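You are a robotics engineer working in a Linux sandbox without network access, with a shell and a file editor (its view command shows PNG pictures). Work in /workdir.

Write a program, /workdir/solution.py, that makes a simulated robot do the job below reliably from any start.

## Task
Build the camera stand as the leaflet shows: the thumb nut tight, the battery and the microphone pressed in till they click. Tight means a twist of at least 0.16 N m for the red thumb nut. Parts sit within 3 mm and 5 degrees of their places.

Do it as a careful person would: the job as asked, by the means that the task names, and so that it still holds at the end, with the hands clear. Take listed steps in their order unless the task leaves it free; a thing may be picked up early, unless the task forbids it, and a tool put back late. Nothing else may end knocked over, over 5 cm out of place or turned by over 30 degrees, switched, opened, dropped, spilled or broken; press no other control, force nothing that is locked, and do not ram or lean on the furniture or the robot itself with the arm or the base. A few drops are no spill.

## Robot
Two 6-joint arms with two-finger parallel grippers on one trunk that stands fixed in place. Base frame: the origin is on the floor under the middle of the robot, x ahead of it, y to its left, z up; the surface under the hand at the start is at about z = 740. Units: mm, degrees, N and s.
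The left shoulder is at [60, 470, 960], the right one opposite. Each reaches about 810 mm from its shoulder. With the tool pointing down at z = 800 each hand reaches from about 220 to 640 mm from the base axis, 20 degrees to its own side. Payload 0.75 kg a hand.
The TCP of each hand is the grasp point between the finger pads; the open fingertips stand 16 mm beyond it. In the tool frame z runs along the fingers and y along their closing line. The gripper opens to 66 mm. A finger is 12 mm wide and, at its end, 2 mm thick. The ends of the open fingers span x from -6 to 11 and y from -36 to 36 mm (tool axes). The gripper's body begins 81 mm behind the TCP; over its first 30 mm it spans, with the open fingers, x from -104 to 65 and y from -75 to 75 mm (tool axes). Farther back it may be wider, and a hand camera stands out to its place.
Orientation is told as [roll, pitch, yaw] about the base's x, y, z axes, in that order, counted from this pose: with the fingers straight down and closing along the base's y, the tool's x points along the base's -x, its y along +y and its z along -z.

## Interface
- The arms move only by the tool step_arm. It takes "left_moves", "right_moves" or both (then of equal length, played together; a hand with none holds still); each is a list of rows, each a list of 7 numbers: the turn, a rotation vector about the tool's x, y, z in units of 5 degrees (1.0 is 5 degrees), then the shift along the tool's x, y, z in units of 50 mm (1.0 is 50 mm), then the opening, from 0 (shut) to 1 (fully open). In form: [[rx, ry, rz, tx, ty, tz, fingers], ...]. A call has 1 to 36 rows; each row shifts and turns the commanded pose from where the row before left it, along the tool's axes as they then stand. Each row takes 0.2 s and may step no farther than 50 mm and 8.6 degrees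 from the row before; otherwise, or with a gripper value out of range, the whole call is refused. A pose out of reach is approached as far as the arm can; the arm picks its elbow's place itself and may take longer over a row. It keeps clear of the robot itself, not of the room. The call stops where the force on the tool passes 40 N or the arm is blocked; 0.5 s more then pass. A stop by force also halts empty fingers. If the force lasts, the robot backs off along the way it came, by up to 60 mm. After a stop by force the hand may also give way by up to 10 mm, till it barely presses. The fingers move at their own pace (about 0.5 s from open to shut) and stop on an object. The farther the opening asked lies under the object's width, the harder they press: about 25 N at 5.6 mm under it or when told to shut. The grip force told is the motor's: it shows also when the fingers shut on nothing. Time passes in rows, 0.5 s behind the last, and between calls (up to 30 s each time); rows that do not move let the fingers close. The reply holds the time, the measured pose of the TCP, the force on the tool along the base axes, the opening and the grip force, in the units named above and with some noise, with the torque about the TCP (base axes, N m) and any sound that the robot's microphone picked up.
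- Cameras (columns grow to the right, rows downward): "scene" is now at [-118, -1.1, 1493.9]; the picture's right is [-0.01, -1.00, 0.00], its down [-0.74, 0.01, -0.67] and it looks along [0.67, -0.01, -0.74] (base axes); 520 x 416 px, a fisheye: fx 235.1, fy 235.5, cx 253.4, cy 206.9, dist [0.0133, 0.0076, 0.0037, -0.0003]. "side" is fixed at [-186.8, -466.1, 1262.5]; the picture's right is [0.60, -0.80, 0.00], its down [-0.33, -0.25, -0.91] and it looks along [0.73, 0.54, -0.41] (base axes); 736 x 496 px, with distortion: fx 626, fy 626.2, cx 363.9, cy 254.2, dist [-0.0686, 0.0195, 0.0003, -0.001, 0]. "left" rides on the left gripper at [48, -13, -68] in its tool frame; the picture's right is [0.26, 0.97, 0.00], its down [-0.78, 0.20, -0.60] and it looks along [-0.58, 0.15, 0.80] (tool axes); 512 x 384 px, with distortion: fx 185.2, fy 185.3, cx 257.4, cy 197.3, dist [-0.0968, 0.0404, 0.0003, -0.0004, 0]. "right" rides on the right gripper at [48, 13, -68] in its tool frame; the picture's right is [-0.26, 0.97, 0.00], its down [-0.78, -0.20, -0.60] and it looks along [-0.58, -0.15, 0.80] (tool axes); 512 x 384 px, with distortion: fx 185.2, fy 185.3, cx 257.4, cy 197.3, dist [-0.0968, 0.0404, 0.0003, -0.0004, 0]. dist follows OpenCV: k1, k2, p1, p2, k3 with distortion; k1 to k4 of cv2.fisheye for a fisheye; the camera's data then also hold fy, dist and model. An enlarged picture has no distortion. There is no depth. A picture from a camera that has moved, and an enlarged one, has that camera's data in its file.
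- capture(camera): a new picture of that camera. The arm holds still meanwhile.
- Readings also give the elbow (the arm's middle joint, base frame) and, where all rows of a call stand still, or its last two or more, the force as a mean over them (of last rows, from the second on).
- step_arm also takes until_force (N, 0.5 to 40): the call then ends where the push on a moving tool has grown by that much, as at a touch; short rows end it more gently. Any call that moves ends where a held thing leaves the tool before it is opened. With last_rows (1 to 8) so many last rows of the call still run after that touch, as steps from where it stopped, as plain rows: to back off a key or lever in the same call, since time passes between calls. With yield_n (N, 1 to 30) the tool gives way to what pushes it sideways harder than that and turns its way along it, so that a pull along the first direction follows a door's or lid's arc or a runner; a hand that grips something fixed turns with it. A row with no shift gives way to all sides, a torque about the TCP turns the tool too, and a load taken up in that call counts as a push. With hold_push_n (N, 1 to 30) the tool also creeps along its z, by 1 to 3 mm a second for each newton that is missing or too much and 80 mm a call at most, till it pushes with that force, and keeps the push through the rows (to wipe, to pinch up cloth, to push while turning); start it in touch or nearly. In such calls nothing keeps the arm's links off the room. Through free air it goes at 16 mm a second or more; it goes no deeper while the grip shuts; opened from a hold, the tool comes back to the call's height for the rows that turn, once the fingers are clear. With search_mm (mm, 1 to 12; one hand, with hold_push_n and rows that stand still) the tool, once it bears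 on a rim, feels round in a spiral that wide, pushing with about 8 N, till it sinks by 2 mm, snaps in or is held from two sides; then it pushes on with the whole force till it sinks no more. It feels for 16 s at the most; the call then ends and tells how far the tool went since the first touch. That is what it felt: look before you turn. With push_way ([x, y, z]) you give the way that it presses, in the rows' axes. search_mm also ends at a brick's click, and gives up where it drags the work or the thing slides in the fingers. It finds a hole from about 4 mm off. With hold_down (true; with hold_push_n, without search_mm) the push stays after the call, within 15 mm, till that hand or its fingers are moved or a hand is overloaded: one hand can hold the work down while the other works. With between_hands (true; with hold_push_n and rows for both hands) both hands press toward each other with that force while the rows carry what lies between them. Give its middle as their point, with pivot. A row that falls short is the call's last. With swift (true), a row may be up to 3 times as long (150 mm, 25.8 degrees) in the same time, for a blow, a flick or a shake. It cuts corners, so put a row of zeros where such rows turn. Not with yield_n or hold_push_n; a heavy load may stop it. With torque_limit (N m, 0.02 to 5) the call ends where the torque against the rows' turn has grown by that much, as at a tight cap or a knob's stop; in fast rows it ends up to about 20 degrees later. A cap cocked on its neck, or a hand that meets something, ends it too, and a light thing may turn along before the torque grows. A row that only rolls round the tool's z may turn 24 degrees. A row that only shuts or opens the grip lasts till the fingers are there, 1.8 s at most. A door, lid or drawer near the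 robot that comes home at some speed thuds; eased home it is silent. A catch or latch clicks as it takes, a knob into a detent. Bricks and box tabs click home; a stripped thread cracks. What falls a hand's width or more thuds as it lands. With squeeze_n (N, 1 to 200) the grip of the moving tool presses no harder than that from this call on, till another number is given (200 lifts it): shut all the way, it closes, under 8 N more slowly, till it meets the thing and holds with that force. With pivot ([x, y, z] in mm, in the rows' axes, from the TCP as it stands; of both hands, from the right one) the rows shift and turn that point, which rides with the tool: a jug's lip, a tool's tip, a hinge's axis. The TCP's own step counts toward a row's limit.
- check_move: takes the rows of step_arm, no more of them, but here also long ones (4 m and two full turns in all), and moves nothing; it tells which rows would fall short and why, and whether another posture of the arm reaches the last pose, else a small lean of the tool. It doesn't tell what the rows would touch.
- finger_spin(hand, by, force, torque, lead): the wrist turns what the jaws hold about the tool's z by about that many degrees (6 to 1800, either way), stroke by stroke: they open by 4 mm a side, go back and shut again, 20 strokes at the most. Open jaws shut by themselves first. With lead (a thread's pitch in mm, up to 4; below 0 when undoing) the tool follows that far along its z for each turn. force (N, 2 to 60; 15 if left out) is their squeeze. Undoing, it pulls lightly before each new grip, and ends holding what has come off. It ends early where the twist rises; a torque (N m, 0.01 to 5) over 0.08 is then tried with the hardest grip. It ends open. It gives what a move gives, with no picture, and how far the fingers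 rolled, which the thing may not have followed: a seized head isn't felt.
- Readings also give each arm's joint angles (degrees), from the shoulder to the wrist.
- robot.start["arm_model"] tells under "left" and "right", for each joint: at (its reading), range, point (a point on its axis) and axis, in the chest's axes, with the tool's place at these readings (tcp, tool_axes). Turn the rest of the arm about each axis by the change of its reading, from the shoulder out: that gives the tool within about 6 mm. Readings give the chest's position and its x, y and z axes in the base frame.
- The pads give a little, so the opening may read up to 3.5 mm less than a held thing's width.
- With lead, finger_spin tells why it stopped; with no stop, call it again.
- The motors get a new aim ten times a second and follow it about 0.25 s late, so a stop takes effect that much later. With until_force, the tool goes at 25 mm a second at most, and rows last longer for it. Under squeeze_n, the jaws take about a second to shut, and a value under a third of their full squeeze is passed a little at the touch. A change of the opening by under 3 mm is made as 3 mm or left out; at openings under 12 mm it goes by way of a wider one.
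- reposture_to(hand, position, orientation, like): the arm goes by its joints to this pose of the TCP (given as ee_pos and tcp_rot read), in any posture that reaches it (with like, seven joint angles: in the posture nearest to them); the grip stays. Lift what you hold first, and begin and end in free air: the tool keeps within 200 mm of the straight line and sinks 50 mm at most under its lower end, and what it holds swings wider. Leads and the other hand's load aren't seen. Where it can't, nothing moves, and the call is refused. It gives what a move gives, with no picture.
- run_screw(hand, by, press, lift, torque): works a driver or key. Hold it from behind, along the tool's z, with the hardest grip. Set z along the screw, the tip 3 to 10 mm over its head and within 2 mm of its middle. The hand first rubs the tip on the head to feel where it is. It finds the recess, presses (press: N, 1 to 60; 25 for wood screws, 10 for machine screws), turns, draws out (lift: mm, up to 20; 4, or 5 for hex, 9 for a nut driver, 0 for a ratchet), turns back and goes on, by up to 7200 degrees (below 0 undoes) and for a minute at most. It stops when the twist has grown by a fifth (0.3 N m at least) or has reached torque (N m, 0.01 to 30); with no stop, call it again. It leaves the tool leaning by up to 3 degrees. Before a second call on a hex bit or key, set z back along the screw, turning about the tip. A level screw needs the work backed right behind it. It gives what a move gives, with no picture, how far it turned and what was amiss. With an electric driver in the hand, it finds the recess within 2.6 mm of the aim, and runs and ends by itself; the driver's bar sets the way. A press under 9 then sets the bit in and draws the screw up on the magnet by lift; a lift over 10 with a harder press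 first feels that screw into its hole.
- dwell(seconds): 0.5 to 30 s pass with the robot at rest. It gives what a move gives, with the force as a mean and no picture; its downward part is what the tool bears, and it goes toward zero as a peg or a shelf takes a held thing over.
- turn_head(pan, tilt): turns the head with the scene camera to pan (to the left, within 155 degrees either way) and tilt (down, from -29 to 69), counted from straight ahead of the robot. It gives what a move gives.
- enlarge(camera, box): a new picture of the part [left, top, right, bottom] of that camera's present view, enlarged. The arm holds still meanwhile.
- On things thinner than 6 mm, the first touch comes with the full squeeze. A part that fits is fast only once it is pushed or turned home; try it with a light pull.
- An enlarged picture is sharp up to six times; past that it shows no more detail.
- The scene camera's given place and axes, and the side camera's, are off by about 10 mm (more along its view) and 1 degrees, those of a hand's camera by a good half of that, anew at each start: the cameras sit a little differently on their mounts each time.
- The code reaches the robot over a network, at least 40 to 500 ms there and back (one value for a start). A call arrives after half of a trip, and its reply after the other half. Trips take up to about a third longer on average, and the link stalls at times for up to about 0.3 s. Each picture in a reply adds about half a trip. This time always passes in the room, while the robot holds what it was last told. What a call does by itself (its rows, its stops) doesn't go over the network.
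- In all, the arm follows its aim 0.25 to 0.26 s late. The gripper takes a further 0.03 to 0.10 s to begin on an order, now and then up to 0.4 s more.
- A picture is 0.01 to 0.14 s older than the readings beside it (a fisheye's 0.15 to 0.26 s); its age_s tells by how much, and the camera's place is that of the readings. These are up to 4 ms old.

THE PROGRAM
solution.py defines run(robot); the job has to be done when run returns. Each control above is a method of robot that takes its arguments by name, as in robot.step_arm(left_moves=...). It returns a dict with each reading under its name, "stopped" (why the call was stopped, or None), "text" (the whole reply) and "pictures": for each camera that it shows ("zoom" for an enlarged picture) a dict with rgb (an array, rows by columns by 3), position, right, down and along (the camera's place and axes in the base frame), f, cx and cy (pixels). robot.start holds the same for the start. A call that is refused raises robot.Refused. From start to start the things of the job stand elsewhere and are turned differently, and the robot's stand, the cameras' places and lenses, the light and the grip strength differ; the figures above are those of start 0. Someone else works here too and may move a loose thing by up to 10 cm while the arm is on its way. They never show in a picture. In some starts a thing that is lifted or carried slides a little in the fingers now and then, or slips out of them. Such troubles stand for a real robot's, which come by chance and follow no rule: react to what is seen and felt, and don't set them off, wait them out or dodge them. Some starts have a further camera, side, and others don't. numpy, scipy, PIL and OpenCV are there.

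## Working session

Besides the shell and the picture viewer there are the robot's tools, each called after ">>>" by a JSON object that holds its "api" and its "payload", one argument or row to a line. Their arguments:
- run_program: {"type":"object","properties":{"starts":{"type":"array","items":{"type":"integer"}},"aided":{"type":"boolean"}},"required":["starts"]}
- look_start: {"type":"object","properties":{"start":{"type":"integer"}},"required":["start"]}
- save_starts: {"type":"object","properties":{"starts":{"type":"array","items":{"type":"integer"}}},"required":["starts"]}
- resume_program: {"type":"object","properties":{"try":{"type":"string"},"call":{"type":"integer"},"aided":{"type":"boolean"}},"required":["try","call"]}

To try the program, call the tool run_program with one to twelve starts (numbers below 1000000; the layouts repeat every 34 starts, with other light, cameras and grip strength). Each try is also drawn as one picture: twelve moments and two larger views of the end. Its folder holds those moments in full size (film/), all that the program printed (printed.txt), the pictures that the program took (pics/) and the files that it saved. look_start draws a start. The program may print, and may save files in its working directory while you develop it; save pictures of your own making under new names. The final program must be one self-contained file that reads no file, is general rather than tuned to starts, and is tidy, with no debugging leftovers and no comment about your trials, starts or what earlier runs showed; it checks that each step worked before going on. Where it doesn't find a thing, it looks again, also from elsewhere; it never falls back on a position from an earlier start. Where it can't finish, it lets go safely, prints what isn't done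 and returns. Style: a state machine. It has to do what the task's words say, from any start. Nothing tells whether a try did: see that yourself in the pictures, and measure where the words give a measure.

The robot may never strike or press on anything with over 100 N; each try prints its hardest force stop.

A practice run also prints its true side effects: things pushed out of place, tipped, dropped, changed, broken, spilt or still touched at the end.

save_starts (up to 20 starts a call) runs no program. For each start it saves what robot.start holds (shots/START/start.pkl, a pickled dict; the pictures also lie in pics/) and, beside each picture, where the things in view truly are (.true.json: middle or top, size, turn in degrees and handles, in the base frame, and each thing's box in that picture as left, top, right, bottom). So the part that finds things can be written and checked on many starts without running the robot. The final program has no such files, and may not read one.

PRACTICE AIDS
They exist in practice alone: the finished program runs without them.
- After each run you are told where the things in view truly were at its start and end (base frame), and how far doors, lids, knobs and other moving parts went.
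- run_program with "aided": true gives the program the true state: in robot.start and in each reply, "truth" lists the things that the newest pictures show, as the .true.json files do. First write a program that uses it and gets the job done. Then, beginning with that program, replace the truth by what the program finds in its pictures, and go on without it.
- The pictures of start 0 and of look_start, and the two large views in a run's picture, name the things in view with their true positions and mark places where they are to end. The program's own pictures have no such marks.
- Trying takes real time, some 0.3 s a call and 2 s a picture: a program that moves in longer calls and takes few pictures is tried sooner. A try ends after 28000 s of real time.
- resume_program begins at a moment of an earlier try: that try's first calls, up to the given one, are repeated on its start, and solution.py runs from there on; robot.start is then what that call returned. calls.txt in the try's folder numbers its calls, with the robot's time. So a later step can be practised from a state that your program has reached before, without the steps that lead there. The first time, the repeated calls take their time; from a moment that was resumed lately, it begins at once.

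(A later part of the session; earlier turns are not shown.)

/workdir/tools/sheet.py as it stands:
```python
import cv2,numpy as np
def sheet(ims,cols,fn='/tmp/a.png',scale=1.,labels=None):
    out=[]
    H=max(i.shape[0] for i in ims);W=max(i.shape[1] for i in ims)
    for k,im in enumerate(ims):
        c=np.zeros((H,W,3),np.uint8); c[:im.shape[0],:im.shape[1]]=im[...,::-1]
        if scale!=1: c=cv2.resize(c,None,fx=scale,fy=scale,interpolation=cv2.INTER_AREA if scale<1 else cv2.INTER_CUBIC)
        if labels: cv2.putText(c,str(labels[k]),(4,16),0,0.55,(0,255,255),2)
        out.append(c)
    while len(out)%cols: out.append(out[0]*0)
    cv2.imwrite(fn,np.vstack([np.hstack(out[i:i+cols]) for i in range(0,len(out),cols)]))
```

View /tmp/a.png

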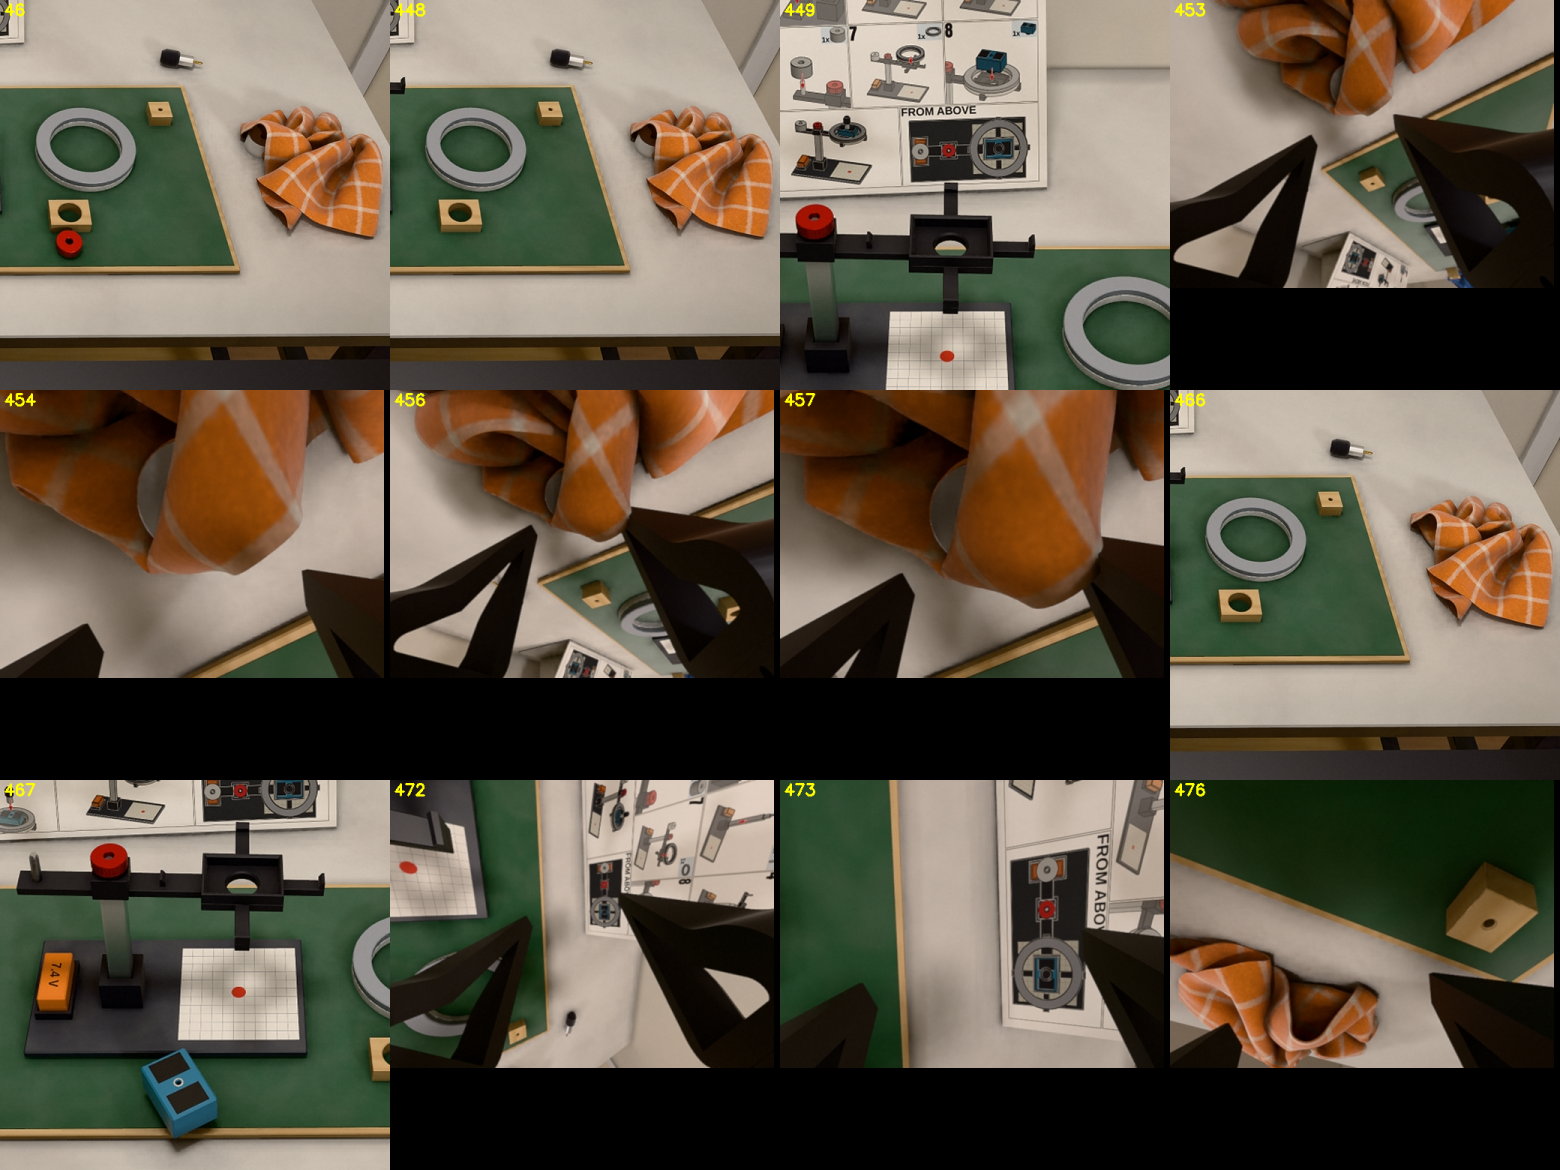

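```bash
cd /workdir && cp solution.py exp/sol032.py && cat tools/debug.py tools/debug_cfg.py tools/truth.py; cat tools/dev.py | head -60
```

```text
# ================= development wrapper (not part of the final program)
import time, pickle, traceback, os, builtins
np.set_printoptions(precision=2, suppress=True, linewidth=200)
_L = open('log.txt', 'w'); _J = {}; _N = [0]; _T0 = time.time()
def LOG(*a):
    j = _J.get('j'); t = _J.get('t', 0)
    builtins.print('%6.1f %4.0f' % (t, time.time() - _T0), *a, file=_L, flush=True)
def print(*a):
    LOG('PRINT', *a); builtins.print(*a)
def _overlay(v, bodies):
    im = (255 * (v.rgb / 255.) ** 0.7).astype(np.uint8)
    e = cv2.morphologyEx(v.hidden, cv2.MORPH_GRADIENT, np.ones((2, 2), np.uint8)); im[e > 0] = (0, 255, 255)
    for b in bodies:
        o = Outline(v, b, bodies, np.zeros(3), 5000)
        for u in o.uv: im[int(round(u[1])), int(round(u[0]))] = (255, 0, 255) if b.fitted else (255, 255, 0)
    return im
def _sheet(views, bodies, tag):
    ims = [_overlay(v, bodies) for v in views]; H = max(i.shape[0] for i in ims)
    im = np.hstack([np.pad(i, ((0, H - i.shape[0]), (0, 0), (0, 0))) for i in ims])
    _N[0] += 1; os.makedirs('o', exist_ok=True); cv2.imwrite('o/%03d_%s.jpg' % (_N[0], tag), im[..., ::-1], [1, 92]); return _N[0]
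def _name(b):
    for p in _J['j'].kit.values():
        if p.mesh is b.mesh: return p.name[:4]
    return 'brd' if b is BOARD else '?'
def _pose(T): return '%s t%.1f y%.0f' % (T[:3, 3].round(1), angle_between(T[:3, 2], UP), np.degrees(np.arctan2(T[1, 0], T[0, 0])))
_solve = Fit.solve
def solve(self, *s):
    r = _solve(self, *s)
    if 'hand' in self.slots:
        n = _sheet(self.views, self.bodies, 'fit')
        LOG('  fit#%d' % n, ' '.join('%s%s' % (getattr(k, 'name', k)[:5], self.x[v].round(1)) for k, v in self.slots.items() if np.abs(self.x[v]).max() > .15),
            ' '.join('%s %.2f/%.2f' % (_name(b), *self.matched(b)) for b in self.bodies if self.matched(b)[0]))
    return r
Fit.solve = solve
_weigh = weigh; _IN = [0]
def weigh(part, pose, views, others, *a, **k):
    r = _weigh(part, pose, views, others, *a, **k)
    if not _IN[0]:
        n = _sheet(views, [Body(part.mesh, r[1])] + others, 'weigh') if views[0].nodes == ('hand',) else 0
        LOG('  weigh#%d' % n, part.name, '%.2f' % r[0], _pose(r[1]), 'moved %.1f %.1f' % gap(pose, part.nearest_twin(r[1], pose)))
    return r
_find = find
def find(part, views, others, *a, **k):
    _IN[0] = 1; r = _find(part, views, others, *a, **k); _IN[0] = 0
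    LOG('  find', part.name, '%.2f' % r[0], None if r[1] is None else _pose(r[1])); return r
_call = Rig.call
def call(self, control, **k):
    r = _call(self, control, **k)
    extra = [l for l in r['text'].split('\n') if not l.startswith(('left_', 'right_', 'time_s', 'chest', 'head', 'stops so far')) and 'joints allow' not in l]
    if extra or r['stopped']: LOG('    !', control, r['stopped'] or extra)
    for a in self.arms:
        if np.linalg.norm(a.force) > 24: LOG('    force', a.name[0], a.force, 'tips at', apply(a.pose, (3.5, 0, 16)).round(1))
    _J['n'] = _J.get('n', 0) + 1; _J['t'] = r['time_s']
    return r
Rig.call = call
_follow = Arm.follow
def follow(self, path, *a, **k):
    _follow(self, path, *a, **k); e = self.rest - self.at_ease(self.q) + self.trim
    if np.abs(e).max() > DRIFT: LOG('  drift', self.name[0], e.round(1), 'q', self.q.round(), 'range', np.min(path, 0).round(), np.max(path, 0).round())
Arm.follow = follow
_settle = Arm.settle
def settle(self, goal, point=PINCH, slack=1.0):
    n = _J.get('n', 0); e0 = self.error(goal, point); _settle(self, goal, point, slack)
    if slack < 2 or _J['n'] - n > 4: LOG('  settle', self.name[0], 'from', e0.round(1), 'to', self.error(goal, point).round(1), 'calls', _J['n'] - n)
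Arm.settle = settle
def _trace(name):
    f = getattr(Job, name)
    def g(self, *a, **k):
        arm = self.move.arm; c = arm.command; rows = []
        target = a[0] if a and np.shape(a[0]) == (4, 4) else self.move.target
        def command(*b, **kk):
            c(*b, **kk)
            if self.grip is not None:
                D = inv(target) @ arm.pose @ self.grip; rows.append((target[:3, :3] @ D[:3, 3], target[:3, :3] @ log_rot(D[:3, :3]), arm.force, arm.torque, arm.width))
        arm.command = command
        try: return f(self, *a, **k)
        finally:
            del arm.command
            if rows:
                LOG('    ' + name, 'z', ' '.join('%.1f' % r[0][2] for r in rows), '| Fz', ' '.join('%.0f' % r[2][2] for r in rows[-9:]))
                r = rows[-1]; LOG('      end', r[0].round(1), r[1].round(1), 'F', r[2], 'M', r[3], 'w', r[4])
    setattr(Job, name, g)
for _n in TRACE: _trace(_n)
_look = Job.look_at_held
def look_at_held(self, *a, **k):
    r = _look(self, *a, **k); p = self.part; held = self.move.arm.pose @ self.grip
    LOG('  held: off', twist_between(r, held, r[:3, 3]).round(1), 'target moved', twist_between(self.move.target, r, r[:3, 3]).round(1), 'grip', twist_between(inv(self.move.grasp), self.grip, PINCH).round(1), 'w', self.move.arm.width); return r
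Job.look_at_held = look_at_held
_las = Job.look_at_seat
def look_at_seat(self, arm):
    r = _las(self, arm); LOG('  at seat: off', twist_between(np.eye(4), r, np.array(self.part.anchor)).round(1), 'to turn %.0f' % self.to_turn); return r
Job.look_at_seat = look_at_seat
_stroke = Job.stroke; _RAW = []
def stroke(self, grasp, *a, **k):
    arm = self.move.arm; c = arm.command; rows = []; begin = self.part.pose; t0 = self.to_turn; _J['stroke'] = _J.get('stroke', 0) + 1
    def command(*b, **kk):
        c(*b, **kk); _RAW.append(dict(n=_J['stroke'], to_turn=self.to_turn, F=arm.force, M=arm.torque, q=arm.q, rest=arm.rest, pose=arm.pose, told=arm.told, grasp=grasp, begin=begin, side=arm.side, w=arm.width))
        D = inv(begin) @ arm.pose @ inv(grasp); rows.append((-np.degrees(np.arctan2(D[1, 0], D[0, 0])) % 360, arm.torque[2], *(begin[:3, :3] @ D[:3, 3])))
    arm.command = command
    try: return _stroke(self, grasp, *a, **k)
    finally:
        del arm.command; R = np.array(rows).reshape(-1, 5); pickle.dump(_RAW, open('raw.pkl', 'wb'))
        if len(R): LOG('    stroke %.0f>%.0f' % (t0, self.to_turn), 'xyz', R[:, 2:].min(0).round(1), R[:, 2:].max(0).round(1), 'w', arm.width, 'Mz', ' '.join('%.0f' % (100 * r[1]) for r in R[-24:]), 'at', R[-5:, 0].round(1) if R[-1, 1] > .25 else '')
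Job.stroke = stroke
class _Stop(Exception): pass
def _save(j, name):
    if name in ('plan', 'fit', 'screw', 'press', 'search', 'take_nut', 'start_thread'):
        os.makedirs('s', exist_ok=True)
        st = dict(leaflet=LEAFLET.pose, state=name, part=j.part.name, to_turn=j.to_turn, kit={n: (p.pose, p.seated, p.threaded) for n, p in j.kit.items()}, grip=j.grip, base=j.rig.base, scene={k: v for k, v in j.rig.scene.items() if k != 'rgb'},
                  move=j.move and (j.arms.index(j.move.arm), j.move.grasp, j.move.width, j.move.target, j.move.final, j.move.room), origin=j.move and j.move.origin, lens={n: {**p, 'rgb': p['rgb'][:, :, :0]} for n, p in j.rig.lens.items()},
                  arms=[{k: v for k, v in a.__dict__.items() if k not in ('rig', 'linkage', 'calibration', 'command')} for a in j.arms], cal=[(a.calibration.base, a.calibration.errors, a.calibration.doubt) for a in j.arms])
        pickle.dump(st, open('s/%04d_%s_%s.pkl' % (_J['all'], name, j.part.name[:4]), 'wb'))
class _Count:
    def __init__(self, robot): self.r = robot; _J['all'] = 0
    def __getattr__(self, n):
        v = getattr(self.r, n)
        if n in ('start', 'Refused'): return v
        def g(*a, **k): _J['all'] += 1; return v(*a, **k)
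        return g
def _resume(robot):
    import base64
    st = pickle.loads(base64.b64decode(RESUME))
    robot.r.start = dict(robot.r.start); robot.r.start['pictures'] = st['lens']
    j = _J['j'] = Job(robot); j.rig.base, j.rig.scene, j.grip, j.part = st['base'], st['scene'], st['grip'], j.kit[st['part']]
    for n, v in st['kit'].items(): j.kit[n].pose, j.kit[n].seated, j.kit[n].threaded = (*v, False)[:3]
    for p in j.parts:
        if p.seated: p.pose = p.place()
    LEAFLET.pose = st.get('leaflet', LEAFLET.pose); j.to_turn = st.get('to_turn', 2160 - st.get('turned', 0.0))
    for a, d, c in zip(j.arms, st['arms'], st['cal']): a.__dict__.update(d); a.calibration.base, a.calibration.errors, a.calibration.doubt = c
    if st['move']: j.move = Move(j.part, j.arms[st['move'][0]], *(tuple(st['move'][1:]) + (ROOM,))[:5])
    if st['move']: j.move.origin = st.get('origin')
    j.start = getattr(j, st['state']); return j
def _state(name):
    f = getattr(Job, name)
    def g(self):
        if name == STOP_AT or name == 'plan' and (STOP_AT == self.part.name or self.tries[self.part] >= MAX_TRIES): raise _Stop()
        _save(self, name); LOG('==', name, self.part.name if self.part else '', 'call', _J.get('n')); r = f(self)
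        if name in ('plan', 'take_nut') and self.move:
            m = self.move; A, B = self.part.pose @ m.grasp, m.target @ m.grasp
            LOG('  move', m.part.name, m.arm.name, 'cost %.1f' % m.cost, 'snug' * (m.room == SNUG), 'w', m.width, 'final' if m.final else 'RELAY ' + _pose(m.target), 'tilts %.0f %.0f' % (angle_between(A[:3, 2], -UP), angle_between(B[:3, 2], -UP)), m.arm.joints(A).round(), m.arm.joints(B).round())
        if name == 'grasp': LOG('  width', self.move.arm.width)
        if name == 'calibrate':
            for a in self.arms: LOG('  mount', twist_between(np.eye(4), a.mount_error, a.camera[:3, 3]), 'errors', a.calibration.errors.round(1))
        return r
    setattr(Job, name, g)
for _n in STATES: _state(_n)
_ch = Job.check_hold
def check_hold(self):
    if not self.holding(): LOG('  width', self.move.arm.width)
    _ch(self)
Job.check_hold = check_hold
_lu = read_label
def read_label(part, views, others):
    pose = part.pose; _lu(part, views, others); LOG('  ink', part.ink, 'turned %.0f' % gap(pose, part.pose)[1])
_po = print_on
def print_on(pose, views, others):
    r = _po(pose, views, others)
    if r: LOG('    print %.2f z%.1f' % (r, pose[2, 2]), [round(float(_po(pose, [v], others)), 2) for v in views], [int(angle_between(pose[:3, 2], v.pose[:3, 3] - pose[:3, 3])) for v in views])
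    return r
_fl = find_leaflet
def find_leaflet(view):
    _IN[0] = 1; r = _fl(view); _IN[0] = 0; LOG('  leaflet#%d' % _sheet([view], [LEAFLET], 'leaf'), r, _pose(LEAFLET.pose)); return r
_tv = Job.table_views
def table_views(self, *a):
    v = _tv(self, *a); _J['views'] = v; return v
Job.table_views = table_views
_sv = Job.survey
def survey(self):
    r = _sv(self); LOG('  survey#%d' % _sheet(_J['views'], list(self.bodies().values()), 'survey')); return r
Job.survey = survey
def run(robot):
    robot = _Count(robot); j = _J['j'] = _resume(robot) if RESUME else Job(robot)
    try: j.run()
    except _Stop: pass
    except Exception: LOG(traceback.format_exc()); builtins.print(traceback.format_exc()[-700:])
    LOG('END', {p.name: _pose(p.pose) for p in j.kit.values() if p.pose is not None}, 'base', inv(j.rig.base)[:3, 3])
    builtins.print('seated', [p.name[:4] for p in j.kit.values() if p.seated], 'tries', list(j.tries.values()), 'real %.0f' % (time.time() - _T0))
TRACE = ('lower', 'wiggle', 'push_home')
STATES = ('start', 'calibrate', 'survey', 'search', 'plan', 'reach', 'grasp', 'carry', 'lay', 'fit', 'sink', 'press', 'start_thread', 'take_nut', 'screw', 'release', 'recover')
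DRIFT = 1.5
import json,glob,sys
def truth(s):
    T={}
    for f in glob.glob(f'/workdir/shots/{s}/pics/*.true.json'):
        for t in json.load(open(f))['things']: T[t['name']]=t
    return T
if __name__=='__main__':
    names=['project board','steel foot','square column','black arm','steel counterweight','ring light','blue camera','orange battery','red thumb nut','microphone']
    for n in names:
        print(n)
        for s in range(34):
            t=truth(s).get(n)
            print('  ',s, None if t is None else (t['centre'],t['size'],t['yaw'],t['tilt'],t['foot_top_z']))
    print(set(k for s in range(34) for k in truth(s)))
import sys,glob,pickle,json,time,os
sys.path.insert(0,'/workdir/tools')
from sheet import sheet
from truth import truth
for _f in sorted(glob.glob('/workdir/src/*.py')): exec(compile(open(_f).read(),_f,'exec'))
np.set_printoptions(precision=2,suppress=True,linewidth=170)
def told(p):
    R=np.c_[p['right'],p['down'],p['along']]; U,_,V=np.linalg.svd(R); return frame(U@V,p['position'])
def pinhole(p):
    if 'dist' not in p: return p
    K=np.array([[p['f'],0,p['cx']-.5],[0,p['fy'],p['cy']-.5],[0,0,1]]); N=K.copy(); N[0,0]=N[1,1]=175
    h,w=p['rgb'].shape[:2]
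    m=cv2.initUndistortRectifyMap(K,np.array(p['dist']),None,N,(w,h),cv2.CV_32FC1)
    q=dict(p); q['rgb']=cv2.remap(p['rgb'],*m,cv2.INTER_CUBIC); q['f']=175; q.pop('dist'); return q
def overlay(v,bodies,gamma=0.6,scale=1,col=(255,0,255),crop=None):
    im=(255*(v.rgb/255.)**gamma).astype(np.uint8)
    e=cv2.morphologyEx(v.hidden,cv2.MORPH_GRADIENT,np.ones((2,2),np.uint8)); im[e>0]=(0,255,255)
    if scale!=1: im=cv2.resize(im,None,fx=scale,fy=scale,interpolation=cv2.INTER_CUBIC)
    for b in bodies:
        o=Outline(v,b,bodies,np.zeros(3),5000)
        for u in (o.uv+.5)*scale-.5:
            im[int(round(u[1])),int(round(u[0]))]=col
    return im
def plot(panels,W=1400,H=170,out='/tmp/a.png'):
    ims=[]
    for series in panels:
        im=np.full((H,W,3),255,np.uint8); lo=min(np.min(s) for s in series); hi=max(np.max(s) for s in series)+1e-6
        Y=lambda v:H-8-(v-lo)/(hi-lo)*(H-16)
        cv2.line(im,(0,int(Y(0))),(W,int(Y(0))),(200,200,200)); cv2.line(im,(0,H-1),(W,H-1),(0,0,0))
        for s,c in zip(series,((220,0,0),(0,0,220),(0,150,0),(0,0,0),(200,0,200))):
            p=np.c_[np.linspace(50,W-5,len(s)),Y(np.array(s))].astype(np.int32); cv2.polylines(im,[p],False,c,1,cv2.LINE_AA)
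        cv2.putText(im,'%.2f'%hi,(0,14),0,.45,(0,0,0)); cv2.putText(im,'%.2f'%lo,(0,H-6),0,.45,(0,0,0)); ims.append(im)
    cv2.imwrite(out,np.vstack(ims))
```

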